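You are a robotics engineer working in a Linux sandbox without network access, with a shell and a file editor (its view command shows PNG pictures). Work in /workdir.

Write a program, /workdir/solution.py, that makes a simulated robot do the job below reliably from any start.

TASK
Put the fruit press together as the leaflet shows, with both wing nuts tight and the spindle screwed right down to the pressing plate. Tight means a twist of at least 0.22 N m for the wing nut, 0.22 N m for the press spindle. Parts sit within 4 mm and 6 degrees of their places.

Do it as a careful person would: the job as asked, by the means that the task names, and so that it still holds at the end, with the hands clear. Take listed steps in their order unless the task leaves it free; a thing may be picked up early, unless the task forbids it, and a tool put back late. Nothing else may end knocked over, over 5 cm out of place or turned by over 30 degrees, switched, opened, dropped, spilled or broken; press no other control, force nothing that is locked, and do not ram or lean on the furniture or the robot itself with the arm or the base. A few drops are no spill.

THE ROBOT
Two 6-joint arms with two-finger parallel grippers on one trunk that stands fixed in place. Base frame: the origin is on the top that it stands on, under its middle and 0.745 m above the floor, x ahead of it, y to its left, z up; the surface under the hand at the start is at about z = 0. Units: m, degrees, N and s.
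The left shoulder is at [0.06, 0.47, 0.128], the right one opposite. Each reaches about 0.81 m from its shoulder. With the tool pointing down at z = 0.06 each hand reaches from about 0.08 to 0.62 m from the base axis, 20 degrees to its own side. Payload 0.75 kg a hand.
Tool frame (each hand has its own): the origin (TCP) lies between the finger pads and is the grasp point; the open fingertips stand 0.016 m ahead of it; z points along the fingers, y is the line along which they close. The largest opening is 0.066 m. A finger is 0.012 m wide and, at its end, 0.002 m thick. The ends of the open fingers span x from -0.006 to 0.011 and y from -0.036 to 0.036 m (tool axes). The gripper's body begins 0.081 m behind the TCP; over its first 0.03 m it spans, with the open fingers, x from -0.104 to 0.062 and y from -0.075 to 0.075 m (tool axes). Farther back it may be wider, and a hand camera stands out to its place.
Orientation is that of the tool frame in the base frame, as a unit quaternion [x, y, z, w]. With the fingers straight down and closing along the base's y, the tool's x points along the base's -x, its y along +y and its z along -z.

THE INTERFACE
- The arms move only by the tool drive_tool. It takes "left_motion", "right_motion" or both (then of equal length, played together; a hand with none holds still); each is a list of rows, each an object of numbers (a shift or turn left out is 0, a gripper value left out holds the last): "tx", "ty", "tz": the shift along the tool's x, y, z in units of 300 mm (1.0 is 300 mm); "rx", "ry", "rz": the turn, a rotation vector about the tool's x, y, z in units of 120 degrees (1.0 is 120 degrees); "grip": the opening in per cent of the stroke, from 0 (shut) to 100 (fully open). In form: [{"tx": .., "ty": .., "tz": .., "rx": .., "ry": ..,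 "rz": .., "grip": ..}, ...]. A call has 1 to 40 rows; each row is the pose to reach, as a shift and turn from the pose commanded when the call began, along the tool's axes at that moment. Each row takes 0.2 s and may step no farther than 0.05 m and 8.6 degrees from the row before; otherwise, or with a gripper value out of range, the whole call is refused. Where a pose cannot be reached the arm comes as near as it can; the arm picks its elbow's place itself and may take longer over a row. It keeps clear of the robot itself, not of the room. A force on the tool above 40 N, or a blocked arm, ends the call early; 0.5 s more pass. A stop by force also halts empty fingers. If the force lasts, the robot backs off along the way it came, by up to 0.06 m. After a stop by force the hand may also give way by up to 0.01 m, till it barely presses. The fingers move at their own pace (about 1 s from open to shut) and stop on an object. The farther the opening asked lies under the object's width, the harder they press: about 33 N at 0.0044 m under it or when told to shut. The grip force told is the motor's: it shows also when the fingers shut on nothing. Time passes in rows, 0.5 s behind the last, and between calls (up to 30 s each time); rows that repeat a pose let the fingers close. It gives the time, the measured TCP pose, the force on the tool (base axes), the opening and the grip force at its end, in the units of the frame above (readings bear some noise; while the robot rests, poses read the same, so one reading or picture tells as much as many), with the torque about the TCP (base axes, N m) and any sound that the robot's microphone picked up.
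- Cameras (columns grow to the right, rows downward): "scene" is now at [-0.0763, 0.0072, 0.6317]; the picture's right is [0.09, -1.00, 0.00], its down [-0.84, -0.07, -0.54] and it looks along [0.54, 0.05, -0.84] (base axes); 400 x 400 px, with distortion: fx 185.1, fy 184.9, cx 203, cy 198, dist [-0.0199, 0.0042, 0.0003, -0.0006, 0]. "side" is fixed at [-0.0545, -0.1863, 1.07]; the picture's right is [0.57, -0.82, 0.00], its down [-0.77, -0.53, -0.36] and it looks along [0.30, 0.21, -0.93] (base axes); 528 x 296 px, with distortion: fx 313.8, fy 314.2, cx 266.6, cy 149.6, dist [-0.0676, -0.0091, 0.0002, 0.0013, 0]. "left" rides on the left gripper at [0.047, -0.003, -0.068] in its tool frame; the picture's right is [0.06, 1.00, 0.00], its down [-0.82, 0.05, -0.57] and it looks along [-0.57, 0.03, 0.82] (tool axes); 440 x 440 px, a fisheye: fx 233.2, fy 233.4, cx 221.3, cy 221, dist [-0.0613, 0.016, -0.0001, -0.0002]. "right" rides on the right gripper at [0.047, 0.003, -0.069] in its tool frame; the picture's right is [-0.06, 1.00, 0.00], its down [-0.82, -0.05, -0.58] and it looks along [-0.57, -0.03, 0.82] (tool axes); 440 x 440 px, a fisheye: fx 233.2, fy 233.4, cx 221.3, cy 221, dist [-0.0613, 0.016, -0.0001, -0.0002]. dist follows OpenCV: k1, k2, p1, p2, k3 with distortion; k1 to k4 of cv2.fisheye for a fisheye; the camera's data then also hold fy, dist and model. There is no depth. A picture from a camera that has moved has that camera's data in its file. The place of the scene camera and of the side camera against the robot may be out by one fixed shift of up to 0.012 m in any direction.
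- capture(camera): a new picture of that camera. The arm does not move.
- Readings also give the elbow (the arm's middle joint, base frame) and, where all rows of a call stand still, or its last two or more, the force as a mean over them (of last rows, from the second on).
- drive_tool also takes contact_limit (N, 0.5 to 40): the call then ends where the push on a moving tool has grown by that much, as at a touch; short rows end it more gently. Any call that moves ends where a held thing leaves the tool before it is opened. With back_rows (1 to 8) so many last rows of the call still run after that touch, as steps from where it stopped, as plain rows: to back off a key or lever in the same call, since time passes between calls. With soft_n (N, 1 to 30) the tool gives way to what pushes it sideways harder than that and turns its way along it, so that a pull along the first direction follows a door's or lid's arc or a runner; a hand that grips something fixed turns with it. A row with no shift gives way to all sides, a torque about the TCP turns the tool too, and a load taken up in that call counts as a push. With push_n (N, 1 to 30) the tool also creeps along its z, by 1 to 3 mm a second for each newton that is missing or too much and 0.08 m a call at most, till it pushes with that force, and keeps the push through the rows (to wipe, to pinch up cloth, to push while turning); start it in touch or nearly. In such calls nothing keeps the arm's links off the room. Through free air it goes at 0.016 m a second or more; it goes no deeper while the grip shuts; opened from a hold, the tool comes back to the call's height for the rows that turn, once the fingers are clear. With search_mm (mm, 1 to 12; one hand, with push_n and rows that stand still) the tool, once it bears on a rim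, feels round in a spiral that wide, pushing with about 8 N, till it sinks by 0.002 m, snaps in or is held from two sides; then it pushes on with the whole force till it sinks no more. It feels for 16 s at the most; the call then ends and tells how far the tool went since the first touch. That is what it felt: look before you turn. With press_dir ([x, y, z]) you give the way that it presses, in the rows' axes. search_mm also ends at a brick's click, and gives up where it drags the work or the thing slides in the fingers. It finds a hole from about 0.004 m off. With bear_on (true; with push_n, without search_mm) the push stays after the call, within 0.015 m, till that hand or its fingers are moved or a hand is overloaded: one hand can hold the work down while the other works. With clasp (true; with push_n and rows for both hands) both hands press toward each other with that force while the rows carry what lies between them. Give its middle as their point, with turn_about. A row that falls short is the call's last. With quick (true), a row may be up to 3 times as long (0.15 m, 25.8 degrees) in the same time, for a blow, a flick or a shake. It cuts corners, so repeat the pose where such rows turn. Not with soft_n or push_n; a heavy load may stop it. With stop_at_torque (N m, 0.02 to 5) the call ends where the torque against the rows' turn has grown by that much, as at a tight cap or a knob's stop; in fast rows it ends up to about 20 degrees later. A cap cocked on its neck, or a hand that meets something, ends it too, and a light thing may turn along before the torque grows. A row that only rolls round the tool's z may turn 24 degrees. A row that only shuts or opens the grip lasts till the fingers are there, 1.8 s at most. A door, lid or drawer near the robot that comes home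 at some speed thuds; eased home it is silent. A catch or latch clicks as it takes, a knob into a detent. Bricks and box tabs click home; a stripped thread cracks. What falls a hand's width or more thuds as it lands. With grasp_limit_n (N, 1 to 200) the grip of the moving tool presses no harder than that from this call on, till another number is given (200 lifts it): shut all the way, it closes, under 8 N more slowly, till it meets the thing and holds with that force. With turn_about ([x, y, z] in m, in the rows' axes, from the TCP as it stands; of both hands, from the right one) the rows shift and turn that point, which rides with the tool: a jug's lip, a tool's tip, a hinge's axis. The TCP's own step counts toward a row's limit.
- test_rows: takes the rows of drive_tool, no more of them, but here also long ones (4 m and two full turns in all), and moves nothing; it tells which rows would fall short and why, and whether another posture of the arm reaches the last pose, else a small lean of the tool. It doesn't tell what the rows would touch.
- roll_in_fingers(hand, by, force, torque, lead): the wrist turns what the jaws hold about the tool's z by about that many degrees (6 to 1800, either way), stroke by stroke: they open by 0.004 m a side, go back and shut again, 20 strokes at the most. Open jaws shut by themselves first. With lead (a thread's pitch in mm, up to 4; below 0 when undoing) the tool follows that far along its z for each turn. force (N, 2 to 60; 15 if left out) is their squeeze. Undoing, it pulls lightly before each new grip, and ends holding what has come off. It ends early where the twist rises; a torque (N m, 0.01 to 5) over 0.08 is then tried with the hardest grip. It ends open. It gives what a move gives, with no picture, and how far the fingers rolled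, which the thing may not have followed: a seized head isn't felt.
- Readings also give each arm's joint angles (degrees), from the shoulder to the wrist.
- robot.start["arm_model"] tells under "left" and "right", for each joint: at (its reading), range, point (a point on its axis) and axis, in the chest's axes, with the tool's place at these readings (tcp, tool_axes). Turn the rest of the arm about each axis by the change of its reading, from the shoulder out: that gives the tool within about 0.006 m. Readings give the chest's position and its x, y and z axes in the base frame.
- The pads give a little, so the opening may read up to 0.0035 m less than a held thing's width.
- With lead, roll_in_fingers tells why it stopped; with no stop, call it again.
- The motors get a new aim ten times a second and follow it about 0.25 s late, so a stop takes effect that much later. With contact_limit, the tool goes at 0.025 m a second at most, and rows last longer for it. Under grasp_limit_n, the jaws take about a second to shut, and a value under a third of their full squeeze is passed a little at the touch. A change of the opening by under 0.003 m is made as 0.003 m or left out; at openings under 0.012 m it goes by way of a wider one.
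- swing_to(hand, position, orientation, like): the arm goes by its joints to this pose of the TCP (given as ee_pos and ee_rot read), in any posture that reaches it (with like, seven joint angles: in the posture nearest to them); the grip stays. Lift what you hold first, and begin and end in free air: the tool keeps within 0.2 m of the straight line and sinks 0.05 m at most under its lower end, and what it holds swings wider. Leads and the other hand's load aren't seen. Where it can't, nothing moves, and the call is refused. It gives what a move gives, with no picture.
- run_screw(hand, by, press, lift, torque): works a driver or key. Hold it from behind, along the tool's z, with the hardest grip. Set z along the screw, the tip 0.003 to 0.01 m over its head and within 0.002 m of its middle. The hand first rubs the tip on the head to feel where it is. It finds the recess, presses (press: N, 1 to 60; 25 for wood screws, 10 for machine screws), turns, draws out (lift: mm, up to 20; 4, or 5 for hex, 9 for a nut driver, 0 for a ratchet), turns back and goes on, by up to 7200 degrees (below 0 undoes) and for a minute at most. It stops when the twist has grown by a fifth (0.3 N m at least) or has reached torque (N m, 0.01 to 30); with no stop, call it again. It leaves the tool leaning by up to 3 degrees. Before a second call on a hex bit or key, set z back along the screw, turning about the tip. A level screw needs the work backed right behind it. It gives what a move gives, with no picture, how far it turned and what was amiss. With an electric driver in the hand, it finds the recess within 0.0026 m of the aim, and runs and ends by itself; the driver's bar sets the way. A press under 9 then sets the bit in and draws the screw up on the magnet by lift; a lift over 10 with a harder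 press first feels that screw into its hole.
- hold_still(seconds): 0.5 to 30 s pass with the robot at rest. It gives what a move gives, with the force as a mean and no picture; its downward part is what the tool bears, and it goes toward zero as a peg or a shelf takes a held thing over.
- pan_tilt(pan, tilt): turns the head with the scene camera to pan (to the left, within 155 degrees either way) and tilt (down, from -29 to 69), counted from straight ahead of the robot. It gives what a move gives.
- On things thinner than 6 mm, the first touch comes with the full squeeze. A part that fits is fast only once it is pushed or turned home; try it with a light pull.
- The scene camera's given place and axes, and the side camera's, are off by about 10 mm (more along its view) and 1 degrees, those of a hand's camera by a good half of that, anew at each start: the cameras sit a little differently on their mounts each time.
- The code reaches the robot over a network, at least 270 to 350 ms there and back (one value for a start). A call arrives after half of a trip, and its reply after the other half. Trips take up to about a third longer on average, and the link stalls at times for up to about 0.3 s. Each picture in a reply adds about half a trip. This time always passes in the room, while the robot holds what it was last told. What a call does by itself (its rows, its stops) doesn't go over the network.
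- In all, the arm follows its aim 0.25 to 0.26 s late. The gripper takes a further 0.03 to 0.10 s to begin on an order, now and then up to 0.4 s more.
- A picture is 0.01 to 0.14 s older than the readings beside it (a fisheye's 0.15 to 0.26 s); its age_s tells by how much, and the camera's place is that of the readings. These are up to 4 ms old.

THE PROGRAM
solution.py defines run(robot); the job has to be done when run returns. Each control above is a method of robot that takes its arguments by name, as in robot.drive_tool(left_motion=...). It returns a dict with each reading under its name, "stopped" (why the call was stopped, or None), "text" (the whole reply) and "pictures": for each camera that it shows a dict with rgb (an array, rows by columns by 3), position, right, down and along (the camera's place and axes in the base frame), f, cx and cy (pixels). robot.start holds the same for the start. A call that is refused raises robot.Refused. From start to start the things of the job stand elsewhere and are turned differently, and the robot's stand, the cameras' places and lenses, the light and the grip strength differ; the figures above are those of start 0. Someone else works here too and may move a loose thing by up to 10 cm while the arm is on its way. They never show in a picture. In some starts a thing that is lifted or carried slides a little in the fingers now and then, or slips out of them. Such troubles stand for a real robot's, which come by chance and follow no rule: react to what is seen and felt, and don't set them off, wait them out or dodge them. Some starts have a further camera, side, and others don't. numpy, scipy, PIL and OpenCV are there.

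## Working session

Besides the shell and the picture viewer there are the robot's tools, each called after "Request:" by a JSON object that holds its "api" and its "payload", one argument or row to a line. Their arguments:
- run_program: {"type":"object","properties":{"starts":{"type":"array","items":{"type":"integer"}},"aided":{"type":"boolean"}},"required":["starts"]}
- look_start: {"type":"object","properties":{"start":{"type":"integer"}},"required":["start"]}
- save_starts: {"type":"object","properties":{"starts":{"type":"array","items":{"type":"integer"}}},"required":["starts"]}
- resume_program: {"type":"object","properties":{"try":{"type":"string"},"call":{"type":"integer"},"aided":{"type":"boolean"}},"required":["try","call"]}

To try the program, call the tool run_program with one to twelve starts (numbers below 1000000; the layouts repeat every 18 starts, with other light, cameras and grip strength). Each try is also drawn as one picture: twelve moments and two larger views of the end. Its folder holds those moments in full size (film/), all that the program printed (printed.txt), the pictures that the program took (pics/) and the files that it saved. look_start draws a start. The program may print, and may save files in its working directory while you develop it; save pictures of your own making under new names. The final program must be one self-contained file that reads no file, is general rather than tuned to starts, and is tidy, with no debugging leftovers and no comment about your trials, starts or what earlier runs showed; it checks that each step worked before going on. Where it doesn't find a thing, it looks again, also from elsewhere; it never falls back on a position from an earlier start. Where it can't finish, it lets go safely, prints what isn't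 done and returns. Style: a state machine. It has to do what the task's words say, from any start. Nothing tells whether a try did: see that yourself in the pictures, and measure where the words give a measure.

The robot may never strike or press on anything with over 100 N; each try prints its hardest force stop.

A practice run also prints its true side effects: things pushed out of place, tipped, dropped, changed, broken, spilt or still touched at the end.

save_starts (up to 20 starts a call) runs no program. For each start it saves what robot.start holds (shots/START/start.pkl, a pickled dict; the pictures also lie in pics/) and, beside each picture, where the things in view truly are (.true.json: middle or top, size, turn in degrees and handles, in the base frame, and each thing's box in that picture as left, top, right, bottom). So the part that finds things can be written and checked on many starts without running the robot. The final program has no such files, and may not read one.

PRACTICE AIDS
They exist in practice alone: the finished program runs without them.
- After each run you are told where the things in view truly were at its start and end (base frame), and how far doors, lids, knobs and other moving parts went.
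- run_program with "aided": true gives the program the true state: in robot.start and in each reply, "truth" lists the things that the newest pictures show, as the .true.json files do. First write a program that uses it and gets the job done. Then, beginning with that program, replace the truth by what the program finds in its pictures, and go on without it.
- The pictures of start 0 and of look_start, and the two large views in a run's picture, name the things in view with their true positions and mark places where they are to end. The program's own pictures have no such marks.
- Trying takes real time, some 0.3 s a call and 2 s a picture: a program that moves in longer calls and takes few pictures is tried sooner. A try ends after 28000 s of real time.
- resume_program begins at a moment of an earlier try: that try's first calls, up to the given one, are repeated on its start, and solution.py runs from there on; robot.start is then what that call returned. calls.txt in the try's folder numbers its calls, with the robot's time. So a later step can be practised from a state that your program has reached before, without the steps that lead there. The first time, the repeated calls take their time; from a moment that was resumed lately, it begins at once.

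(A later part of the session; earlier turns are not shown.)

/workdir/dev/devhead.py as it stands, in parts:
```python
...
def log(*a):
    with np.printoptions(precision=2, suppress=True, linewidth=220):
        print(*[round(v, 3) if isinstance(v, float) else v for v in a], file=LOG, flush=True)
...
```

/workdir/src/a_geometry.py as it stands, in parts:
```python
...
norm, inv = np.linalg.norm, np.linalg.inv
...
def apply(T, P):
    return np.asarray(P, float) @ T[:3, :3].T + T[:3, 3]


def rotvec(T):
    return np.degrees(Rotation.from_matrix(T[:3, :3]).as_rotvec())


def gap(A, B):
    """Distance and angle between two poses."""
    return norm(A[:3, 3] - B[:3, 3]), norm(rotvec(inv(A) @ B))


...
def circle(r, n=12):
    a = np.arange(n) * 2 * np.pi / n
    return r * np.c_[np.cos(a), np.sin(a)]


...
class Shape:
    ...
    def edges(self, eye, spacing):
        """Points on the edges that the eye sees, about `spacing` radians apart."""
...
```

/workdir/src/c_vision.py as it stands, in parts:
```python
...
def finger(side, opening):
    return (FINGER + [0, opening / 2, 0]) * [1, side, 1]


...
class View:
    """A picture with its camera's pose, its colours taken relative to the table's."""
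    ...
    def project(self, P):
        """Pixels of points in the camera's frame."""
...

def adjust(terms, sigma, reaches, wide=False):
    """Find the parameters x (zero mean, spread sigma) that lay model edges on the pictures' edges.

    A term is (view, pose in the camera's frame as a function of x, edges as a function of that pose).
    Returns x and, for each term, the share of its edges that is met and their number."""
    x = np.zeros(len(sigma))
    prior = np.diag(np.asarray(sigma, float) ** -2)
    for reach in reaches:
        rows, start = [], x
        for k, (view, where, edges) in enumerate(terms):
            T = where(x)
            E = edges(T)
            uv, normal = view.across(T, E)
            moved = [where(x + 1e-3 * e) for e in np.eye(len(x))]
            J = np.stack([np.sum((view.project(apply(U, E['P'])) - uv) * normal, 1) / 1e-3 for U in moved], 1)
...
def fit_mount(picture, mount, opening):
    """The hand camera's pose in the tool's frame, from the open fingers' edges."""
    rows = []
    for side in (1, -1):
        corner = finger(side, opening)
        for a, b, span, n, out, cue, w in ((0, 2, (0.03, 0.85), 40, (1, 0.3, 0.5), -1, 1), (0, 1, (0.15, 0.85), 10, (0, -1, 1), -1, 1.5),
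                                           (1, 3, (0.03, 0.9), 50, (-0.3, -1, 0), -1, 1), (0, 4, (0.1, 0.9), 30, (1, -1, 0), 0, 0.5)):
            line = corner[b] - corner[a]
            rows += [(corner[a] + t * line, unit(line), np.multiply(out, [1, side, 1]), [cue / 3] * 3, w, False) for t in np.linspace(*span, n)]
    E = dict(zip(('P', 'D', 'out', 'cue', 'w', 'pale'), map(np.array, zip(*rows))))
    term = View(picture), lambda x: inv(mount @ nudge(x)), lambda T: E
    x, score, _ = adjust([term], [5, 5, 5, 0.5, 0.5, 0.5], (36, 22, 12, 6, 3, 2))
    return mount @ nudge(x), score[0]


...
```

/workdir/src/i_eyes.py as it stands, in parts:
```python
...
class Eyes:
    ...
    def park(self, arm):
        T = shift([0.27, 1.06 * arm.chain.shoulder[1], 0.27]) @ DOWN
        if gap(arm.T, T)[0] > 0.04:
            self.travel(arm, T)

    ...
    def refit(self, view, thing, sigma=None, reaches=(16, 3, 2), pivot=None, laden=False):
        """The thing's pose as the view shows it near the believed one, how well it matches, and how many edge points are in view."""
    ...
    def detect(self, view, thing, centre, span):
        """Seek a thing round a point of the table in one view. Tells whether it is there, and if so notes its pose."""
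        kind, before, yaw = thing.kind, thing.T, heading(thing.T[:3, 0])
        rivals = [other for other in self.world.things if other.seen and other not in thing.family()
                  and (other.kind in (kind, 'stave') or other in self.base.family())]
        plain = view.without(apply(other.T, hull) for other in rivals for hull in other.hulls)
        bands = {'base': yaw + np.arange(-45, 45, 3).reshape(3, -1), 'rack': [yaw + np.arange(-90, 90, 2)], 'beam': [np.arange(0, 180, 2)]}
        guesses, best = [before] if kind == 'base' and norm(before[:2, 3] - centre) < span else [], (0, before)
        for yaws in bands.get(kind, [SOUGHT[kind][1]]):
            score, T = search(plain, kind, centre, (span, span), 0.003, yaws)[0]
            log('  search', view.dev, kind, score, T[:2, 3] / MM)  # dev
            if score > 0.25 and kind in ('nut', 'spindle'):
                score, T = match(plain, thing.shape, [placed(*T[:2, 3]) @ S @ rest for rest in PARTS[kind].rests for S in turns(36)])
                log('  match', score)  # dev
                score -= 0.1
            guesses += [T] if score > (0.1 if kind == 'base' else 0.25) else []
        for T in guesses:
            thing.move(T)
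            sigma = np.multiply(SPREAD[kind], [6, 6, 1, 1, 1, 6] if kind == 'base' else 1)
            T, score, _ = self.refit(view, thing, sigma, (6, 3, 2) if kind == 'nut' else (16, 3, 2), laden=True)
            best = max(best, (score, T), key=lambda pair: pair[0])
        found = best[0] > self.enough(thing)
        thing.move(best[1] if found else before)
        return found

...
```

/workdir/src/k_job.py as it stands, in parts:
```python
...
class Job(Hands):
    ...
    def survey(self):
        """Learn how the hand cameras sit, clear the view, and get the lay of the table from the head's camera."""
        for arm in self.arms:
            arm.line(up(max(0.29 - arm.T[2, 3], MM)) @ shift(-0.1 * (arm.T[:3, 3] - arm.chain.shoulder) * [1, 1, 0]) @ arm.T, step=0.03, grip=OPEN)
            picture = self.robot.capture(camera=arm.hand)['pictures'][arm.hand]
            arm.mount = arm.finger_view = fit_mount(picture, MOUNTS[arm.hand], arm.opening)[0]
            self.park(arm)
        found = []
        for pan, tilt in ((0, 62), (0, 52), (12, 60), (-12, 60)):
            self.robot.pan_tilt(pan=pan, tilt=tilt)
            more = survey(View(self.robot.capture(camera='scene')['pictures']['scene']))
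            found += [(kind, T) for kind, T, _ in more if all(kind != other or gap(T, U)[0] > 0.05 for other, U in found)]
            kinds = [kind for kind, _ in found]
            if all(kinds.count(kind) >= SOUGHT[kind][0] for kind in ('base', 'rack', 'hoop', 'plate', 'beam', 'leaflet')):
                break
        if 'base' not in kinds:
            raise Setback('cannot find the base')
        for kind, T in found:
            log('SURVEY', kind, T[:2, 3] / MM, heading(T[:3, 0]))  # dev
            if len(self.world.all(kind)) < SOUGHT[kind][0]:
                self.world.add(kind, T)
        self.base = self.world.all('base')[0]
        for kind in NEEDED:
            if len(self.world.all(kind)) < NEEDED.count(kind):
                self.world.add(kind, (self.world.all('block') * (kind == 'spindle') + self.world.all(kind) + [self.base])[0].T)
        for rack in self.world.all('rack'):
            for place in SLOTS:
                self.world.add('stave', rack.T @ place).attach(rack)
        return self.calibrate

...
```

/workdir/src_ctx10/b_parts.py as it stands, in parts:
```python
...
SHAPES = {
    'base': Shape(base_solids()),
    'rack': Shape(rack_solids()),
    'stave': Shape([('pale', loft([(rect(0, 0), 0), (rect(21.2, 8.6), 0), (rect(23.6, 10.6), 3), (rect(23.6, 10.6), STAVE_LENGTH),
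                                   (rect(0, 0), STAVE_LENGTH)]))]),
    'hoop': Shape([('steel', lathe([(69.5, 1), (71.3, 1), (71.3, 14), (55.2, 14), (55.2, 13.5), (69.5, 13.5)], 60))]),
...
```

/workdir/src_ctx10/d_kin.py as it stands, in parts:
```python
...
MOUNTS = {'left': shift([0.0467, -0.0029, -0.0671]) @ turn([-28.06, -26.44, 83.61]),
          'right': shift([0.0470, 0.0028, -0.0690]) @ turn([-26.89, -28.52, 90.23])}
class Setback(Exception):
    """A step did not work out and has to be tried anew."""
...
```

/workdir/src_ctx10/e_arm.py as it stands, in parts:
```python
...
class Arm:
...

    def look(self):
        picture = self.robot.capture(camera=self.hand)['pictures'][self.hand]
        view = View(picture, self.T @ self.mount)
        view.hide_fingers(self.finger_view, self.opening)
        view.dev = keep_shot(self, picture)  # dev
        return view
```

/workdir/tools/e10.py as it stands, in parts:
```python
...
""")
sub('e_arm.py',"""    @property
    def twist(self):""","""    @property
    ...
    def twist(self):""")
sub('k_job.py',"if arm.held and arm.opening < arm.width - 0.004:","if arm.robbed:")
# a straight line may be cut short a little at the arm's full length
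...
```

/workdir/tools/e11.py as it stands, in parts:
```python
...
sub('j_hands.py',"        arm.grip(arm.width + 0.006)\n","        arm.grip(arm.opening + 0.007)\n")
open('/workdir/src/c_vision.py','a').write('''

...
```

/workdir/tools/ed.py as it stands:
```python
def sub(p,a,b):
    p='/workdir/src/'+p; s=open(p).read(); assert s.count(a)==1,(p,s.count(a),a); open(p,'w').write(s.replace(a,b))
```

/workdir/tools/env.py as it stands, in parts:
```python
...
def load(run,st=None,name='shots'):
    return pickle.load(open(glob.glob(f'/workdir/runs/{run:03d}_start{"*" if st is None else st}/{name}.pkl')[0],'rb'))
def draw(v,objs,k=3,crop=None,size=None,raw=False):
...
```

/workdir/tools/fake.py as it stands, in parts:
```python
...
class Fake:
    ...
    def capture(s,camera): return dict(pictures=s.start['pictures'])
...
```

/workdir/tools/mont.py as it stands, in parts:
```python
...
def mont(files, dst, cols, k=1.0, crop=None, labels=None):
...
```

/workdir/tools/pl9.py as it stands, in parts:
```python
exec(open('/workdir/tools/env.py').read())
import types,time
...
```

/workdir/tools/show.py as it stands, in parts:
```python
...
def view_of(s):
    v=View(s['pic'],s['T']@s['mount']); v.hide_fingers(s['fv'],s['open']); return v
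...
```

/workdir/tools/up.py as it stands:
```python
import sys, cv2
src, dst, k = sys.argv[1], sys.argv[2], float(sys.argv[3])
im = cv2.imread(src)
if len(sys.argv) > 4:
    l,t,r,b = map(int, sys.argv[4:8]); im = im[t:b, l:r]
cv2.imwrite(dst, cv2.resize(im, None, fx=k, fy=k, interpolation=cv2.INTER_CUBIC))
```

```bash
cd /workdir; grep -nE "^(CHECKPOINT|SETBACK|GAVEUP|LOCATED|PLACED|PICK|PUT|LOST|STOP|calibration)" runs/021_start104/log.txt | cut -c1-150 | awk 'NR<=14 || NR>=50' | head -90
```

```text
28:calibration [-17.34   7.88   2.13   2.11   0.26  -0.    -4.29  -0.38   1.88   0.01   0.43   0.39  -0.13  -0.05  -0.06  -0.17   1.91  -0.77   2.11  
29:SETBACK stave 1 calibrate the views of the base disagree
44:calibration [-18.91   7.5    2.     2.33   0.14   0.17  -4.33  -0.43   1.93  -0.02   0.25   0.35  -0.16  -0.05  -0.05  -0.02   1.83  -0.86   2.07  
45:SETBACK stave 1 calibrate the views of the base disagree
62:calibration [-19.68   7.29   1.96   2.44   0.2    0.14  -4.39  -0.37   2.01  -0.02   0.48   0.13  -0.18  -0.06  -0.06  -0.04   1.61  -0.73   2.06  
63:CHECKPOINT stave_1 call 99 clock 276.9
66:LOCATED rack [ 221.8  -222.74   14.13] yaw 83 moved 5.1
69:LOCATED beam [ 317.31 -243.36    5.96] yaw 84 moved 11.2
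90:LOCATED block [ 246.84 -123.55   16.98] yaw 4 moved 281.6
93:LOCATED hoop [423.5  275.53   6.51] yaw 0 moved 13.8
96:LOCATED plate [513.36 435.45  55.91] yaw -0 moved 16.9
99:LOCATED rack [227.71 339.76  14.04] yaw 66 moved 13.9
103:LOCATED nut [442.26 -50.6    8.96] yaw 138 moved 10.8
107:LOCATED spindle [ 399.35 -155.15    8.89] yaw 176 moved 38.3
286:LOCATED rack [ 217.87 -220.48   14.23] yaw 82 moved 4.2
287:PICK stave [ 215.19 -240.28   59.74] cost 1.965 detours False right hold 0.0 lean 15 [ 50.46 -17.72 134.25  10.15  51.14 -36.98]
293:PUT stave cost 0.991 goal [283.86  -4.35  26.5 ] [ 58.8   33.82  62.4   15.08  84.12 -92.1 ]
308:PLACED stave 9 [0. 0. 0.] tilt 0.0 clock 693.5
309:CHECKPOINT stave_10 call 343 clock 693.5
310:PICK stave [ 230.67 -120.78   59.73] cost 7.971 detours False left hold 1.9 lean 30 [ 69.46  37.34  62.68  16.88  54.23 -34.56]
313:SETBACK stave 10 pick the stave has moved
314:PICK stave [ 221.31 -125.62   60.23] cost 9.732 detours False left hold 1.9 lean 30 [ 70.7   37.62  62.06  15.9   54.17 -32.66]
321:PUT stave cost 5.485 goal [315.25 -12.48  26.5 ] [ 72.08  32.37  68.58 -30.    71.17  79.09]
335:PLACED stave 10 [0. 0. 0.] tilt 0.0 clock 754.6
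336:CHECKPOINT stave_11 call 373 clock 754.6
337:PICK stave [ 211.35 -205.19   60.3 ] cost 3.017 detours False right hold 0.9 lean 8 [ 61.83  -0.73 115.5   -2.86  72.72 160.07]
339:SETBACK stave 11 pick the rack is not where it was
342:LOCATED rack [ 222.8  -223.11   14.22] yaw 82 moved 14.2
343:PICK stave [ 225.6  -203.25   59.7 ] cost 3.638 detours False right hold 0.9 lean 8 [ 56.18  -7.18 123.     4.15  57.12 -27.91]
349:PUT stave cost 2.062 goal [344.64  -5.15  26.5 ] [59.86 35.89 57.87 -4.15 79.39 31.29]
354:SETBACK stave 11 place the base is not where it was
362:LOCATED base [302.26  48.73  85.91] yaw -1 moved 3.1
363:PUT stave cost 6.759 goal [341.54  -4.43  26.44] [61.13 32.49 65.55 -6.07 72.58 33.47]
434:SETBACK stave 11 place the stave does not go in
442:LOCATED base [308.3   43.3   85.86] yaw -8 moved 7.1
443:PUT stave cost 11.827 goal [340.89 -14.25  26.43] [ 63.71  26.33  78.03 -16.19  60.34  47.3 ]
446:SETBACK stave 11 place the stave has turned in the fingers
447:PUT stave cost 0.0 spot [ 204.1  -324.15   12.28] [ 55.84  -6.96 128.29 -10.62  81.46 156.58]
452:SETBACK stave 11 place the rack is not where it was
455:LOCATED rack [ 219.66 -223.4    14.12] yaw 82 moved 2.5
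456:PUT stave cost 0.0 spot [ 206.14 -322.49   12.24] [ 56.06  -6.36 127.79 -10.98  81.54 156.99]
474:SETBACK stave 11 place the stave has not stayed
481:LOCATED stave [ 141.69 -284.79   11.34] yaw 177 moved 89.4
482:PICK stave [ 228.11 -163.94   59.62] cost 5.932 detours False right hold 0.0 lean 15 [ 63.82  11.46 100.55  -4.76  82.28 162.72]
488:PUT stave cost 3.258 goal [340.89 -14.25  26.43] [ 61.81  29.6   69.57 -10.22  69.56  42.41]
493:SETBACK stave 11 place the base is not where it was
501:LOCATED base [308.54  43.83  85.97] yaw -8 moved 0.6
504:LOCATED stave [ 145.68 -285.11    9.92] yaw 176 moved 4.3
505:PUT stave cost 3.084 goal [341.14 -13.73  26.57] [ 62.34  29.17  71.12 -12.19  67.42  43.85]
547:PLACED stave 11 [0. 0. 0.] tilt 0.0 clock 1271.8
548:CHECKPOINT stave_12 call 611 clock 1271.8
549:PICK stave [ 145.68 -285.11    9.92] cost 60.395 detours True right hold 30.0 lean -75 [ 52.55 -26.76 159.86  15.01  35.9  -44.65]
554:SETBACK stave 12 pick missed the stave
557:LOCATED stave [ 154.74 -286.5    11.41] yaw 178 moved 9.3
558:PICK stave [ 154.74 -286.5    11.41] cost 62.672 detours True right hold 30.0 lean 75 [ 48.41 -25.23 158.09  13.69  39.31 130.05]
563:SETBACK stave 12 pick missed the stave
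574:LOCATED stave [ 155.76 -285.31    9.72] yaw 180 moved 2.4
575:PICK stave [ 155.76 -285.31    9.72] cost inf detours True left hold 6.4 lean -20 [88.79   nan   nan   nan   nan   nan]
576:SETBACK stave 12 pick no way to take the stave
581:LOCATED stave [ 156.16 -286.03    9.91] yaw 180 moved 0.8
582:PICK stave [ 156.16 -286.03    9.91] cost inf detours True left hold 6.4 lean -20 [88.83   nan   nan   nan   nan   nan]
583:SETBACK stave 12 pick no way to take the stave
590:LOCATED stave [ 155.95 -287.27   10.8 ] yaw 179 moved 1.5
591:PICK stave [ 155.95 -287.27   10.8 ] cost 59.965 detours True right hold 30.0 lean 75 [ 70.21   1.59 132.69  -5.86  59.56 -15.48]
596:SETBACK stave 12 pick missed the stave
599:LOCATED stave [ 154.77 -285.98    9.46] yaw 180 moved 3.2
600:PICK stave [ 154.77 -285.98    9.46] cost 53.931 detours True right hold 30.0 lean 55 [ 74.01  16.54 119.81  -8.98  78.06 -11.09]
606:PUT stave cost 17.017 spot [ 209.34 -287.72   12.37] [  26.92   13.02  117.61   28.     97.92 -154.21]
649:SETBACK stave 12 place the stave has not stayed
655:LOCATED stave [ 244.45 -291.48   21.96] yaw -95 moved 51.8
656:PICK stave [ 244.45 -291.48   21.96] cost inf detours True left hold 6.4 lean -20 [92.71   nan   nan   nan   nan   nan]
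657:SETBACK stave 12 pick no way to take the stave
660:LOCATED stave [ 247.08 -288.74   25.92] yaw -94 moved 5.5
661:PICK stave [ 247.08 -288.74   25.92] cost 69.254 detours True right hold 30.0 lean 75 [  47.49   -3.02  130.89    2.09   62.01 -129.03]
666:PUT stave cost 17.017 spot [ 214.69 -248.08   12.37] [100.96  10.9  141.56 -66.74  85.02 153.91]
741:SETBACK stave 12 place the stave does not go in
787:LOCATED rack [224.43 341.93  14.15] yaw 67 moved 570.0
788:PUT stave cost inf goal [366.12   5.1   26.47] [76.23   nan   nan   nan   nan   nan]
789:SETBACK stave 12 place nowhere to put the stave
790:PUT stave cost inf goal [366.12   5.1   26.47] [76.23   nan   nan   nan   nan   nan]
791:SETBACK stave 12 place nowhere to put the stave
792:PUT stave cost inf spot [185.21 249.94  12.16] [94.33   nan   nan   nan   nan   nan]
793:PUT stave cost inf spot [185.21 249.94  12.16] [94.33   nan   nan   nan   nan   nan]
794:PUT stave cost inf spot [185.21 249.94  12.16] [94.33   nan   nan   nan   nan   nan]
795:PUT stave cost inf spot [185.21 249.94  12.16] [94.33   nan   nan   nan   nan   nan]
796:GAVEUP stave 12
```

```bash
cd /workdir; python tools/up.py runs/021_start104/film.png v/a.png 1 2>/dev/null; python - <<'EOF'
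from PIL import Image
im=Image.open('/workdir/runs/021_start104/film.png'); print(im.size); im.thumbnail((1300,1300)); im.save('/workdir/v/a.png')
EOF
```

```text
(1280, 1000)
```

View /workdir/v/a.png

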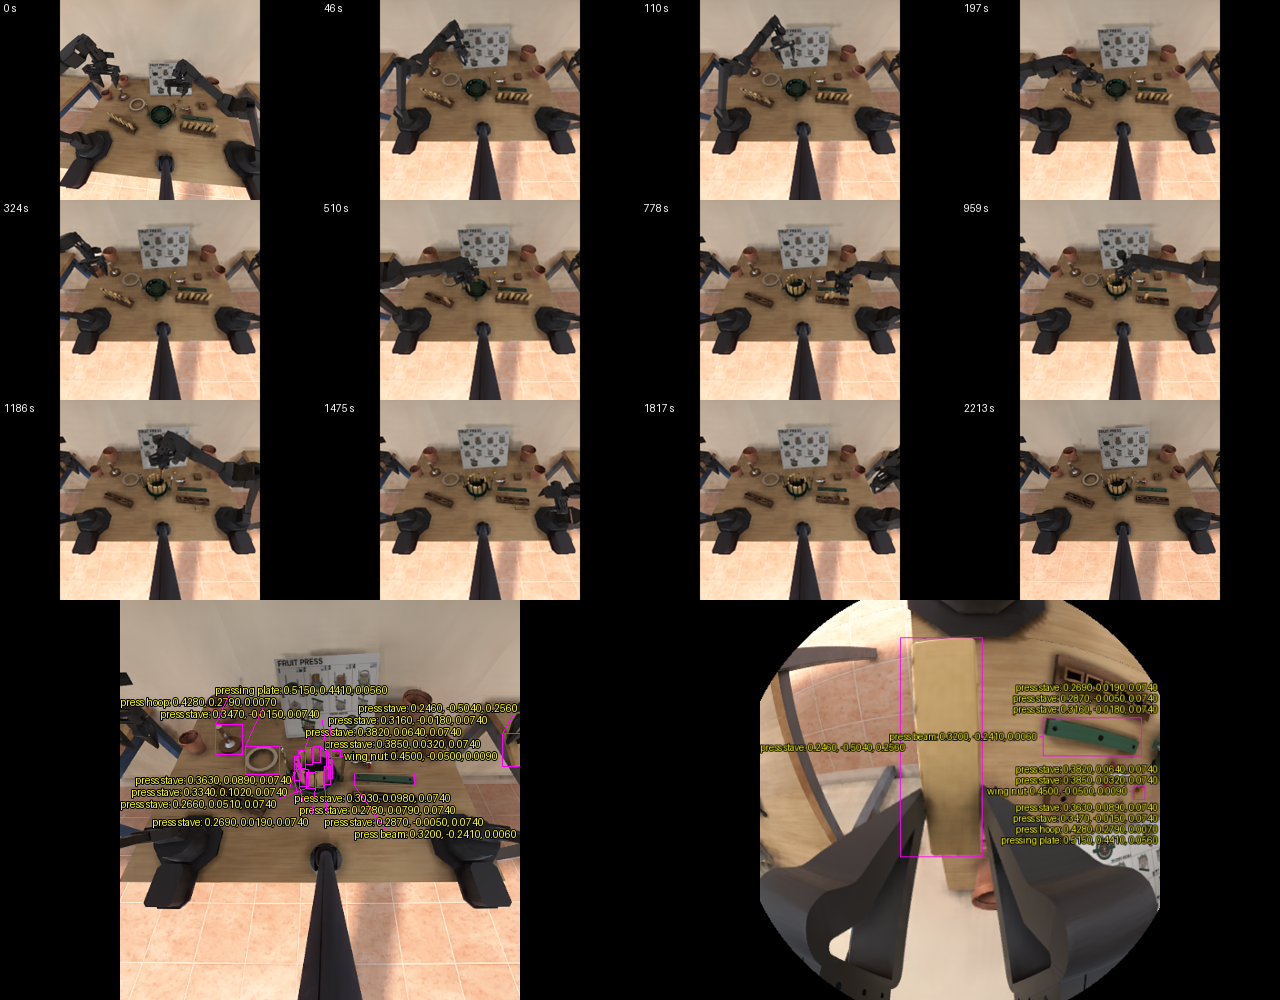

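```bash
cd /workdir; sed -n 1,64p runs/021_start104/log.txt | cut -c1-260; grep -h -A0 "^calibration" runs/02[01]_*/log.txt | wc -l; grep -c "views of the base\|cannot see the base" runs/0{16,17,20,21}_*/log.txt | grep -v ":0"
```

```text
SURVEY base [332.  40.] -3.0
SURVEY rack [ 240. -236.] 84.0
SURVEY rack [236. 340.] 69.0
SURVEY hoop [448. 280.] 0.0
SURVEY beam [ 344. -260.] 84.0
SURVEY plate [532. 444.] 0.0
SURVEY pot [ 492. -504.] 0.0
SURVEY pot [756. 532.] 0.0
SURVEY pot [ 736. -448.] 0.0
SURVEY pot [520. 600.] 0.0
SURVEY leaflet [596. -40.] 6.0
SURVEY block [ 472. -324.] 0.0
SURVEY spindle [ 436. -164.] 170.0
SURVEY nut [472. -60.] 0.0
SURVEY nut [ 516. -116.] 0.0
gauge left [  81.81    9.85   86.47  -30.12   80.44 -153.93] 0.611
gauge left [  38.04   42.39   29.86   31.13  116.23 -130.01] 0.592
gauge left [ 82.08  47.38  26.05 -30.83 115.29 -79.2 ] 0.619
gauge left [ 41.25   4.41  89.73  24.11  66.96 -24.58] 0.619
gauge left [ 34.09  41.74  35.12  29.54 114.18 133.77] 0.601
gauge left [ 78.24  10.48  82.72 -29.68  81.36 141.37] 0.624
gauge right [  77.41    7.44   90.78  -24.47   62.7  -154.92] 0.639
gauge right [  73.89   37.34   35.03  -14.78  102.96 -140.03] 0.643
gauge right [ 49.13  15.71  74.25  20.69  67.82 -14.96] 0.615
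gauge right [ 42.85  40.48  34.47  29.4   96.74 -11.46] 0.601
gauge right [ 69.34  40.4   27.26 -14.62 106.42 124.46] 0.627
gauge right [ 73.58   8.11  87.39 -22.62  63.67 139.96] 0.631
calibration [-17.34   7.88   2.13   2.11   0.26  -0.    -4.29  -0.38   1.88   0.01   0.43   0.39  -0.13  -0.05  -0.06  -0.17   1.91  -0.77   2.11   0.15   1.69   0.07  -2.47   2.41   0.37   0.02   0.  ] [ 1.31  2.93  1.83  1.84  2.85  1.1   6.47  5.3   8.35 14
SETBACK stave 1 calibrate the views of the base disagree
gauge left [  81.81    9.85   86.47  -30.12   80.44 -153.93] 0.618
gauge left [  38.04   42.39   29.86   31.13  116.23 -130.01] 0.592
gauge left [ 82.08  47.38  26.05 -30.83 115.29 -79.2 ] 0.616
gauge left [ 41.25   4.41  89.73  24.11  66.96 -24.58] 0.622
gauge left [ 77.73  36.23  41.04 -30.42 109.84 129.  ] 0.626
gauge left [ 34.09  41.74  35.12  29.54 114.18 133.77] 0.603
gauge left [ 78.24  10.48  82.72 -29.68  81.36 141.37] 0.621
gauge right [  77.41    7.44   90.78  -24.47   62.7  -154.92] 0.627
gauge right [  73.89   37.34   35.03  -14.78  102.96 -140.03] 0.632
gauge right [ 49.13  15.71  74.25  20.69  67.82 -14.96] 0.611
gauge right [ 42.85  40.48  34.47  29.4   96.74 -11.46] 0.603
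gauge right [ 69.34  40.4   27.26 -14.62 106.42 124.46] 0.639
gauge right [ 73.58   8.11  87.39 -22.62  63.67 139.96] 0.617
gauge right [ 54.19  21.88  61.21   8.75  84.7  144.32] 0.642
calibration [-18.91   7.5    2.     2.33   0.14   0.17  -4.33  -0.43   1.93  -0.02   0.25   0.35  -0.16  -0.05  -0.05  -0.02   1.83  -0.86   2.07   0.39   1.78  -0.09  -2.69   3.09   0.37  -0.13  -0.03] [ 0.61  2.96  2.01  2.02  1.05  3.57  1.11  5.41  6.69  8
SETBACK stave 1 calibrate the views of the base disagree
gauge left [  81.81    9.85   86.47  -30.12   80.44 -153.93] 0.614
gauge left [  58.88  -12.93  114.24    0.74   48.7  -151.46] 0.629
gauge left [  38.04   42.39   29.86   31.13  116.23 -130.01] 0.589
gauge left [ 82.08  47.38  26.05 -30.83 115.29 -79.2 ] 0.627
gauge left [ 41.25   4.41  89.73  24.11  66.96 -24.58] 0.62
gauge left [ 77.73  36.23  41.04 -30.42 109.84 129.  ] 0.609
gauge left [ 34.09  41.74  35.12  29.54 114.18 133.77] 0.597
gauge left [ 78.24  10.48  82.72 -29.68  81.36 141.37] 0.618
gauge right [  77.41    7.44   90.78  -24.47   62.7  -154.92] 0.612
gauge right [  73.89   37.34   35.03  -14.78  102.96 -140.03] 0.633
gauge right [ 49.13  15.71  74.25  20.69  67.82 -14.96] 0.603
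gauge right [ 42.85  40.48  34.47  29.4   96.74 -11.46] 0.599
gauge right [ 77.61  17.93  72.02 -23.09  70.35  -8.35] 0.616
gauge right [ 69.34  40.4   27.26 -14.62 106.42 124.46] 0.625
gauge right [ 73.58   8.11  87.39 -22.62  63.67 139.96] 0.621
gauge right [ 54.19  21.88  61.21   8.75  84.7  144.32] 0.632
calibration [-19.68   7.29   1.96   2.44   0.2    0.14  -4.39  -0.37   2.01  -0.02   0.48   0.13  -0.18  -0.06  -0.06  -0.04   1.61  -0.73   2.06   0.47   1.74  -0.23  -3.58   3.77   0.49  -0.27  -0.05] [ 1.05  0.82  2.85  1.53  2.24  0.99  3.51  1.73  3.13  5
CHECKPOINT stave_1 call 99 clock 276.9
  search 42 rack 0.453 [ 217.73 -224.69]
51
runs/021_start104/log.txt:2
```

```bash
cd /workdir; ls runs/021_start104/pics | head -8; cat runs/021_start104/pics/$(ls runs/021_start104/pics | grep json | head -1) | head -c 600; echo; sed -n 1,40p tools/show.py
```

```text
000_left.json
000_left.png
000_right.json
000_right.png
000_scene.json
000_scene.png
000_side.json
000_side.png
{"position": [0.2307, 0.3108, 0.4192], "right": [-0.059, 0.9982, 0.0097], "down": [0.8238, 0.0432, 0.5652], "along": [0.5638, 0.0413, -0.8249], "f": 233.2, "cx": 221.3, "cy": 221.0, "fy": 233.4, "dist": [-0.0613, 0.016, -0.0001, -0.0002], "model": "fisheye", "age_s": 0.169}
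"""show.py run start k cols crop|- raw idx...  : draw shots with their fits"""
from env import *
def view_of(s):
    v=View(s['pic'],s['T']@s['mount']); v.hide_fingers(s['fv'],s['open']); return v
if __name__=='__main__':
    a=sys.argv; S=load(int(a[1]),int(a[2])); k=float(a[3]); crop=None if a[5]=='-' else tuple(map(int,a[5].split(','))); im=[]; idx=list(map(int,a[7:]))
    for i in idx:
        s=S[i]; v=view_of(s); last={}
        for f in s['fits']: last[(f['kind'],tuple(np.round(f['T'][:2,3]/.03)))]=f
        im.append(draw(v,[(SHAPES[f['kind']],f['T']) for f in last.values()],k,crop,raw=a[6]=='1'))
    mont(im,'/workdir/v/a.png',int(a[4]),1,labels=[str(i) for i in idx])
```

```bash
cd /workdir; ls runs/021_start104/pics | sed -n 9,20p; cat > tools/fm1.py <<'EOF'
from show import *
import glob,json
def pic(path):
    d=json.load(open(path+'.json')); d['rgb']=cv2.imread(path+'.png')[...,::-1].copy(); return d
def firsts(run):
    out={}
    for h in ('left','right'):
        fs=sorted(glob.glob(run+'/pics/*_%s.png'%h)); out[h]=pic(fs[1][:-4])
    return out
def drawm(p,m,op=.066,k=2):
    im=cv2.resize(p['rgb'],None,fx=k,fy=k,interpolation=cv2.INTER_CUBIC); v=View(p)
    for side in (1,-1):
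        c=finger(side,op)
        for a,b in ((0,2),(0,1),(1,3),(0,4)):
            for u in v.project(apply(inv(m),c[a]+np.linspace(0,.9,14)[:,None]*(c[b]-c[a]))): cv2.circle(im,tuple(np.int32((u+.5)*k)),1,(255,0,0),-1)
    return im
if __name__=='__main__':
    rows=[]
    for run in sorted(glob.glob('/workdir/runs/02[01]_*')+glob.glob('/workdir/runs/01[67]_*')):
        P=firsts(run); o=run[-12:]
        for h in P:
            m,s=fit_mount(P[h],MOUNTS[h],.0659); E=inv(MOUNTS[h])@m; rows.append(np.r_[E[:3,3]*1e3,rotvec(E),s]); o+=' %s %.2f'%(np.round(rows[-1][:6],1),s)
            if '104' in run and h=='right': cv2.imwrite('/workdir/v/a.png',drawm(P[h],m)[220:,:,::-1])
        if '104' in run or min(rows[-1][6],rows[-2][6])<.6: print(o)
    rows=np.array(rows); print(rows.std(0).round(2),rows.mean(0).round(2),np.sort(rows[:,6]).round(2)[:12])
EOF
cd tools; python fm1.py
```

```text
004_left.json
004_left.png
008_right.json
008_right.png
012_scene.json
012_scene.png
015_left.json
015_left.png
018_left.json
018_left.png
021_left.json
021_left.png
/016_start10 [-2.6  1.4 -4.7  0.5  0.4  0.8] 0.72 [ 7.4 -0.5  3.2  0.4 -0.1 -0.1] 0.56
/016_start11 [-0.3 -2.6  4.   0.   0.  -0.3] 0.71 [-5.1  4.7 12.4  0.1  0.1  0.4] 0.59
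/017_start36 [-5.4 -7.  -5.1  0.3  0.1  0.2] 0.73 [ 2.3  0.4 -1.2  0.1  0.2  0.1] 0.58
/017_start39 [ 1.8  5.5 -2.4 -0.1 -0.   0.2] 0.73 [ 1.5 -1.9  0.3  0.5  0.1  0.3] 0.59
/017_start40 [-2.1  0.8 -9.6 -0.1 -0.1 -0.2] 0.64 [ 2.4  5.1  4.5  0.1 -0.3 -0.7] 0.57
/017_start41 [ 4.7  4.1 -4.3  0.3  0.2 -0.5] 0.59 [ 1.5 -1.6  8.  -0.1 -0.7  0.2] 0.62
/017_start43 [-3.7  2.   1.2 -0.3  0.3  0.1] 0.68 [-0.7 -1.4  6.5  0.1  0.1  0.4] 0.57
/020_start48 [ 0.8  1.9 -7.5  0.1  0.4  0.1] 0.71 [0.2 6.  1.2 0.2 0.1 0.3] 0.60
/020_start54 [-2.  -1.1 -4.4  0.5 -0.1  0. ] 0.68 [-1.8  4.3 -0.9  0.3 -0.1 -0.3] 0.58
/020_start59 [ 5.1 -1.1 -3.6 -0.3  0.6  0.9] 0.66 [ 1.6  1.7 -8.8  0.5 -0.2 -0.3] 0.55
021_start100 [ -0.3  -1.3 -12.8  -0.4   0.3   0.3] 0.70 [ 0.4  2.3  8.5  0.4 -0.3  0.3] 0.58
021_start104 [ 2.4 -3.9 -4.5 -0.2  0.2 -0.2] 0.70 [  5.1   4.2 -11.9  -0.1  -0.3  -0.1] 0.33
[3.16 3.55 6.4  0.33 0.26 0.38 0.06] [ 0.01  0.01 -0.19  0.1   0.06  0.02  0.66] [0.33 0.55 0.56 0.57 0.57 0.58 0.58 0.58 0.59 0.59 0.59 0.6 ]
```

View /workdir/v/a.png

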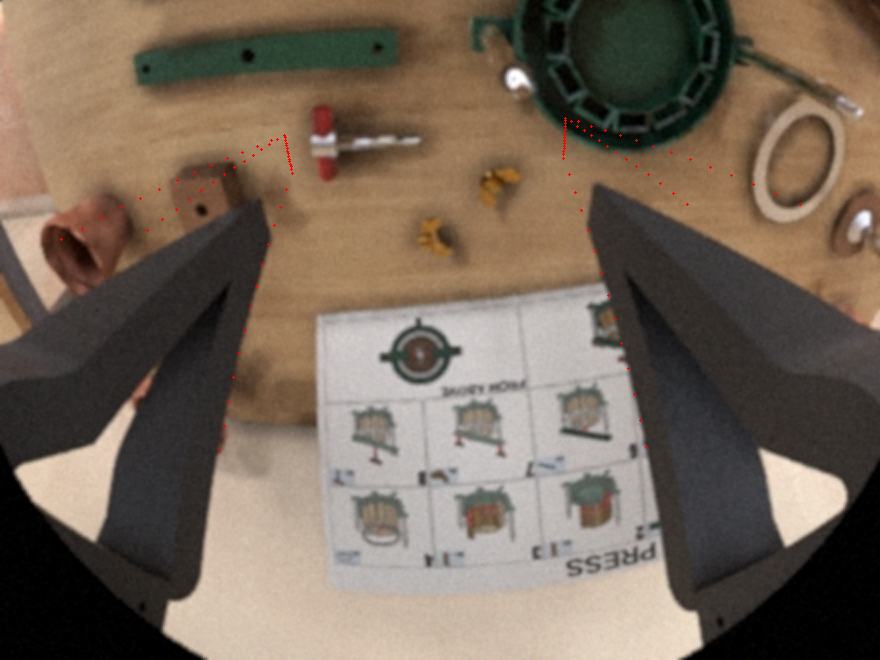

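```bash
cd /workdir; cat > /tmp/e3.py <<'EOF'
import sys; sys.path.insert(0,'/workdir/tools')
from ed import sub
sub('c_vision.py',"def adjust(terms, sigma, reaches, wide=False):","def adjust(terms, sigma, reaches, wide=False, first=0.0):")
sub('c_vision.py',"    x = np.zeros(len(sigma))\n    prior","    x = np.zeros(len(sigma)) + first\n    prior")
sub('c_vision.py',"""    x, score, _ = adjust([term], [5, 5, 5, 0.5, 0.5, 0.5], (36, 22, 12, 6, 3, 2))
""","""    fits = [adjust([term], [5, 5, 5, 0.5, 0.5, 0.5], (22, 12, 6, 3, 2), first=np.r_[x, y, z, 0, 0, 0]) for x in (-4, 4) for y in (-6, 0, 6) for z in (-8, 8)]
    x, score, _ = max(fits, key=lambda found: found[1][0])
""")
sub('c_vision.py','''from the open fingers' edges."""''','''from the open fingers' edges, and the share of them that is met."""''')
sub('k_job.py',"""            picture = self.robot.capture(camera=arm.hand)['pictures'][arm.hand]
            arm.mount = arm.finger_view = fit_mount(picture, MOUNTS[arm.hand], arm.opening)[0]
            self.park(arm)
""","""            fits = [arm.see_fingers()]
            self.park(arm)
            fits.append(arm.see_fingers())
            arm.finger_view, score = max(fits, key=lambda found: found[1])
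            log('MOUNT', [round(s, 2) for _, s in fits], gap(fits[0][0], fits[1][0]))  # dev
            if score < 0.45:
                raise Setback('cannot see the %s fingers well' % arm.hand)
            arm.mount = arm.finger_view
""")
sub('e_arm.py',"""    def look(self):
        picture = self.robot.capture(camera=self.hand)['pictures'][self.hand]
""","""    def capture(self):
        return self.robot.capture(camera=self.hand)['pictures'][self.hand]

    def see_fingers(self):
        return fit_mount(self.capture(), MOUNTS[self.hand], self.opening)

    def look(self):
        picture = self.capture()
""")
sub('i_eyes.py',"(other.kind in (kind, 'stave') or","(other.kind in (kind, 'stave', 'rack') or")
sub('i_eyes.py',"T, score, _ = self.refit(view, thing, sigma, (6, 3, 2) if","T, score, _ = self.refit(plain, thing, sigma, (6, 3, 2) if")
EOF
python /tmp/e3.py; cd tools; cat > fm2.py <<'EOF'
from fm1 import *
d=[];ss=[]
for run in sorted(glob.glob('/workdir/runs/02[01]_*')+glob.glob('/workdir/runs/017_*')):
    P=firsts(run); S=pickle.load(open(run+'/shots.pkl','rb'))
    for h in P:
        t=time.time(); m,s=fit_mount(P[h],MOUNTS[h],.0659); t=time.time()-t
        sh=[x for x in S if x['hand']==h]; E=inv(sh[0]['fv'])@m; m2,s2=fit_mount(sh[0]['pic'],MOUNTS[h],sh[0]['open']); F=inv(m)@m2
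        d.append(np.r_[E[:3,3]*1e3,F[:3,3]*1e3]); ss.append((s,s2))
        if norm(d[-1][:3])>.5 or norm(d[-1][3:])>1.2 or min(s,s2)<.52: print(run[-12:],h,d[-1].round(1),'%.2f %.2f %.1fs'%(s,s2,t))
print(np.median(abs(np.array(d)),0).round(2),np.min(ss,0))
EOF
python fm2.py; cd ..; for s in 102 108 109 110; do echo "== $s"; grep -B7 -E "^SETBACK.*(in the way|was stopped|turned in|not stayed)" runs/021_start$s/log.txt | cut -c1-170; done
```

```text
021_start104 right [ -1.1 -13.6  14.5   0.2  -0.1   0. ] 0.69 0.63 0.1s
[0.01 0.03 0.16 0.09 0.07 0.11] [0.55 0.53]
== 102
PICK hoop [427.61 122.03   4.6 ] cost 8.479 detours False left hold 1.2 lean 0 [40.43 26.76 93.18  0.41 60.29 70.  ]
  fit 92 hoop 0.71 n362 [0.36 0.04 0.08] [-0.01 -0.07  0.  ]
   settle [ 0.74 -0.4  -0.65]
  gripped 15.5 22.2 [0.44 0.61 0.35]
TEXT 347 stopped in row 4 (left hand): the held thing left the tool; the commanded pose is now the measured one
STOP stopped in row 4 (left hand): the held thing left the tool; the commanded pose is now the measured one [399.7  179.44  48.81] 0.0 -0.02
  anchored [399.59 179.54  48.91] -0.02 None
SETBACK hoop pick the left arm was stopped
== 108
  lifted 0.03
  fit 97 plate 0.62 n244 [-0.72  0.11 -0.64] [-0.23  0.65 -0.01]
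  fit 97 plate 0.62 n244 [-0.72  0.12 -0.66] [-0.22  0.66 -0.01]
PUT plate cost 0.0 goal [322.43  48.95  25.85] [ 51.83  15.34  90.51  19.2   55.11 -46.48]
TEXT 397 stopped in row 5 (left hand): the held thing left the tool; the commanded pose is now the measured one
STOP stopped in row 5 (left hand): the held thing left the tool; the commanded pose is now the measured one [415.03 336.57 258.41] 0.0 0.01
  anchored [415.2  336.58 258.5 ] -0.01 None
SETBACK pressing plate place the left arm was stopped
== 109
  fit 148 plate 0.30 n228 [2.01 0.82 1.49] [-2.99  1.75  0.07]
  way 1 0
  fit 148 base 0.47 n139 [ 0.46 -1.33  0.16] [-0.01 -0.    0.18]
   settle [ 0.19 -0.18  2.39]
   settle [-0.06  0.61 -0.9 ]
  lower aim 93.0 0 [-0.38  0.75 91.25] [6.0, -4.2, 0.1]
   settle [-46.45 -24.42 -15.29]
SETBACK pressing plate place something is in the way
--
  fit 149 plate 0.30 n227 [1.12 0.59 0.43] [-2.08  1.64  0.06]
  fit 149 plate 0.31 n224 [-0.39  0.59  5.72] [-2.76  5.06  0.07]
  way 1 0
  fit 149 base 0.41 n111 [ 0.26 -0.36  0.03] [-0.01 -0.01 -0.1 ]
   settle [ 0.51 -0.09  1.03]
  lower aim 93.0 0 [ 0.3  -0.18 92.64] [5.9, -7.1, 0.1]
   settle [-35.   -20.67  -6.98]
SETBACK pressing plate place something is in the way
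--
  fit 154 plate 0.32 n156 [-4.66 -1.14  4.92] [ 1.17 -1.07  0.  ]
  fit 155 plate 0.34 n136 [-2.04 -2.14 -2.35] [0.3  0.25 0.  ]
PLACED pressing plate [-2.28 -1.84 -2.35] tilt 0.4 clock 1066.1
  fit 156 plate 0.33 n127 [-3.14  0.11  3.73] [ 2.94 -0.44 -0.  ]
  fit 157 plate 0.31 n126 [-1.29  4.01  0.15] [-0.79 -0.84  0.  ]
  fit 158 plate 0.29 n121 [-1.07  3.44 -0.77] [ 0.99 -0.76 -0.  ]
  fit 159 plate 0.30 n123 [-0.62  3.35  0.59] [0.4  0.33 0.  ]
SETBACK pressing plate place the plate has not stayed
== 110
  way 1 0
  fit 108 base 0.34 n43 [ 0.62  0.22 -0.  ] [-0.    0.01  0.19]
   settle [ 0.69 -0.42  3.66]
   settle [ 0.49 -0.36  1.78]
   settle [ 0.74 -1.32  0.77]
  lower aim 93.0 0 [ 1.08 -1.53 93.51] [2.8, -10.8, 0.8]
   settle [  0.59   6.43 -14.21]
SETBACK pressing plate place something is in the way
--
   settle [-0.28 -0.74  0.74]
   settle [-0.53  0.8   1.51]
  lower aim 17.0 0 [ 0.43  1.21 23.24] [-1.8, -3.6, 7.4]
  lower aim 17.0 0.002 [ 0.11 -0.85 18.09] [-2.9, -4.4, -2.3]
  lower aim -3.0 0 [ 0.31  1.01 15.19] [-5.2, -14.8, 21.2]
  fit 126 beam 0.22 n45 [ 0.74 -0.04  0.08] [ 0.03 -0.28  0.03]
  fit 126 beam 0.66 n44 [-0.53  0.01 -0.14] [0.17 9.32 0.26]
SETBACK beam place the beam has turned in the fingers
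```

```bash
cd /workdir; for f in runs/020_start*/log.txt runs/021_start1{00,01,02,08,10}/log.txt; do grep -A6 "lower aim 93" $f | grep -E "settle|lower aim -3|lowered" | head -5 | sed 's/  */ /g; s/settle//; s/lower aim -3.0 0/L/' | tr '\n' ' ' | cut -c1-200; echo; done; sed -n '/CHECKPOINT pressing_plate/,/CHECKPOINT beam/p' runs/021_start109/log.txt | grep -E "PICK|fit .* plate|gripped|lifted" | cut -c1-150 | head -14
```

```text
  [ 0.74 -0.28 0.53]   [ 0.36 -1.72 1.46]   [0.43 0.05 0.76]  L [ 1.68 -1.93 0.72] [4.4, -9.0, -1.5] 

  [ 1.06 0.08 -0.74]   [-0.22 -0.17 -0.15]  L [ 0.54 -2.23 0.59] [1.4, -1.5, 3.3]  lowered [0.45 0.61 0.81] tilt 1.0 

  [0.67 1.15 0.61]   [ 0.44 0.63 -0.17]  L [ 1.24 -0.33 0.28] [0.7, -1.6, 3.9]  lowered [-0.7 -1.18 0.14] tilt 1.2 

  [-0.51 1.15 -3.31]   [-0.83 0.25 -1.33]   [ 0.55 -0.13 0.8 ]  L [-0.31 -1.32 0.39] [0.1, -1.0, 2.1] 

  [ 0.66 0.2 -1.66]   [ 0.67 -0.19 0.4 ]  L [ 0.77 -2.47 0.67] [0.7, -0.1, 3.1]  lowered [0.4 0.33 0.98] tilt 0.9 

  [ 0.79 1.21 -2.52]   [-0.47 -0.65 1.92]   [ 0.94 0.46 -0.12]  L [ 1.61 -1.6 0.84] [1.0, -1.2, 2.9] 

  [-0.44 -0.2 0.05]  L [ 1.47 -3.21 0.36] [2.1, -0.4, 6.7]  lowered [0.54 0.01 0.66] tilt 1.1 

  [ 0.03 -0.05 0.02]   [1.01 0.44 0.69]   [0.31 0.13 0.6 ]   [ 0.15 0.92 -0.05]   [ 0.01 -0.18 -0.61] 

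  [ 0.83 -0.07 -4.04]   [ 0.63 0.01 -0.82]  L [ 0.82 -2.93 0.29] [2.3, -2.2, 2.7]  lowered [ 0.46 -0.32 0.18] tilt 0.9 

  [-1.3 0.11 -0.82]   [-0.48 0.17 -0.31]  L [-0.72 -2.01 0.1 ] [-0.9, 0.5, 2.6]  lowered [-0.47 0.61 0.18] tilt 0.9 

  [-0.06 -0.68 -1.36]   [ 0.79 0.41 -0.16]   [ 0.64 -0.54 0.88]  L [ 1.23 -1.92 0.95] [1.8, -2.9, 3.0] 

  [-0.15 -0.36 -3.43]   [-0.13 0.8 -0.63]   [ 0.21 -0.64 0.31]  L [ 0.63 -2.28 0.73] [1.1, -0.1, 2.1] 

  [ 1.51 -0.05 0.05]   [-0.5 -0.52 0.81]  L [ 0.69 -2.81 0.65] [0.1, -1.7, 2.8]  lowered [-0.27 -0.81 0.56] tilt 1.0 

  [-0.03 1.2 -0.37]   [ 0.57 -1.04 0.82]   [-0.57 0.61 1.03]  L [ 0.57 -1.69 1.27] [0.6, -0.5, 2.4] 

  [-1.06 -0.79 -1.71]   [-1.21 -0.06 -0.79]   [0.66 0.15 1.61]  L [ 0.97 -0.55 1.21] [-1.4, 2.2, 2.6] 

  [ 0.49 -0.76 0.4 ]   [ 0.97 -0.72 2.45]   [ 0.28 -0.54 -0.38]  L [-0.32 -1.62 1.43] [-0.9, -0.3, 2.5] 

  [ 0.59 6.43 -14.21]   [ 3.56 2.16 -2.24]   [ 3.56 1.71 -0.16]   [3.94 0. 0.61]  L [-2.74 -1.32 0.51] [-4.3, 5.5, 2.9] 

PICK plate [475.75 446.57  55.93] cost 0.0 detours False left hold 0.0 lean 25 [  -8.31   15.75   94.57   25.64   75.06 -106.21]
  fit 138 plate 0.61 n209 [ 0.18 -0.16 -0.38] [ 0.07  0.09 -0.  ]
  gripped 25.0 26.0 [ 0.76 -0.51  1.52]
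  lifted 0.03
  fit 139 plate 0.61 n229 [-0.89  0.27  0.88] [-0.28  0.53 -0.  ]
  fit 139 plate 0.61 n230 [-1.14  0.27  1.22] [-0.27  0.67 -0.01]
PICK plate [476.36 431.65  54.76] cost 0.246 detours False left hold 0.0 lean 25 [  9.25  30.45  71.39  -8.62 101.87 159.39]
  fit 146 plate 0.59 n206 [-0.56  0.68  0.2 ] [-0.08 -0.15  0.  ]
  gripped 25.0 25.6 [-0.27  0.1  -0.01]
  lifted 0.03
  fit 147 plate 0.62 n227 [-0.4   0.17 -0.34] [-0.04  0.55  0.01]
  fit 147 plate 0.62 n229 [-0.42  0.2  -0.34] [-0.03  0.56  0.01]
  fit 148 plate 0.30 n227 [2.17 0.89 0.94] [-3.04  1.58  0.08]
  fit 148 plate 0.30 n228 [2.01 0.82 1.49] [-2.99  1.75  0.07]
```

```bash
cd /workdir; cat > tools/mix.py <<'EOF'
"""mix.py cols k w,h run:start:idx ... : shots of several starts, cropped round their last fit"""
from show import *
a=sys.argv; im=[]; C={}
for s in a[4:]:
    r,st,i=map(int,s.split(':')); S=C.setdefault((r,st),None) or load(r,st); C[r,st]=S; sh=S[i]; f=sh['fits'][-1]
    im.append(draw(view_of(sh),[(SHAPES[f['kind']],f['T'])],float(a[2]),size=tuple(map(int,a[3].split(',')))))
mont(im,'/workdir/v/a.png',int(a[1]),1,labels=a[4:])
EOF
grep -h "trace" runs/021_start105/log.txt | head -2;  grep -h "trace" runs/021_start106/log.txt | head -2; sed -n '/CHECKPOINT right_wing_nut/,$p' runs/021_start107/log.txt | cut -c1-160 | head -12; cd tools; python mix.py 4 1.5 260,220 21:100:94 21:109:88 21:109:89 21:110:89 21:103:148 21:111:161 21:107:143 21:109:148
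```

```text
  trace [87, 88, 89] hoop 0.67 [262.86 203.15  23.96] tilt 167
  trace [90, 91, 92] hoop 0.68 [262.51 202.92  23.66] tilt 168
  trace [86, 87, 88] hoop 0.62 [429.69  24.68   7.59] tilt 1
  trace [89, 90, 91] hoop 0.58 [429.54  23.68   8.1 ] tilt 1
CHECKPOINT right_wing_nut call 558 clock 1066.0
PICK nut [ 439.46 -181.58    8.08] cost 1004.3 detours True right hold 6.0 lean 90 [  35.66   36.47   76.48    5.6    74.49 -153.47]
  fit 151 nut 0.58 n78 [1.95 0.59 0.04] [ 0.22  0.67 -1.52]
   settle [-1.05  0.12 -0.28]
  table at -1.1 [0.19 0.32 2.88] [-2.2, -0.2, 0.4]
  gripped 12.7 33.3 [0.11 0.11 2.76]
  lifted 0.03
  fit 152 nut 0.51 n51 [ 0.59 -0.45 -0.14] [-0.1  -4.35 -1.27]
  fit 152 nut 0.58 n54 [ 0.03 -0.83  0.31] [ 0.39 -8.94  1.09]
PUT nut cost inf goal [ 320.92 -158.97  169.57] [  80.49   22.61  110.93  -82.24   98.51 -137.02]
SETBACK right wing nut place nowhere to put the nut
PUT nut cost inf goal [ 320.92 -158.97  169.57] [  80.49   22.61  110.93  -82.24   98.51 -137.02]
```

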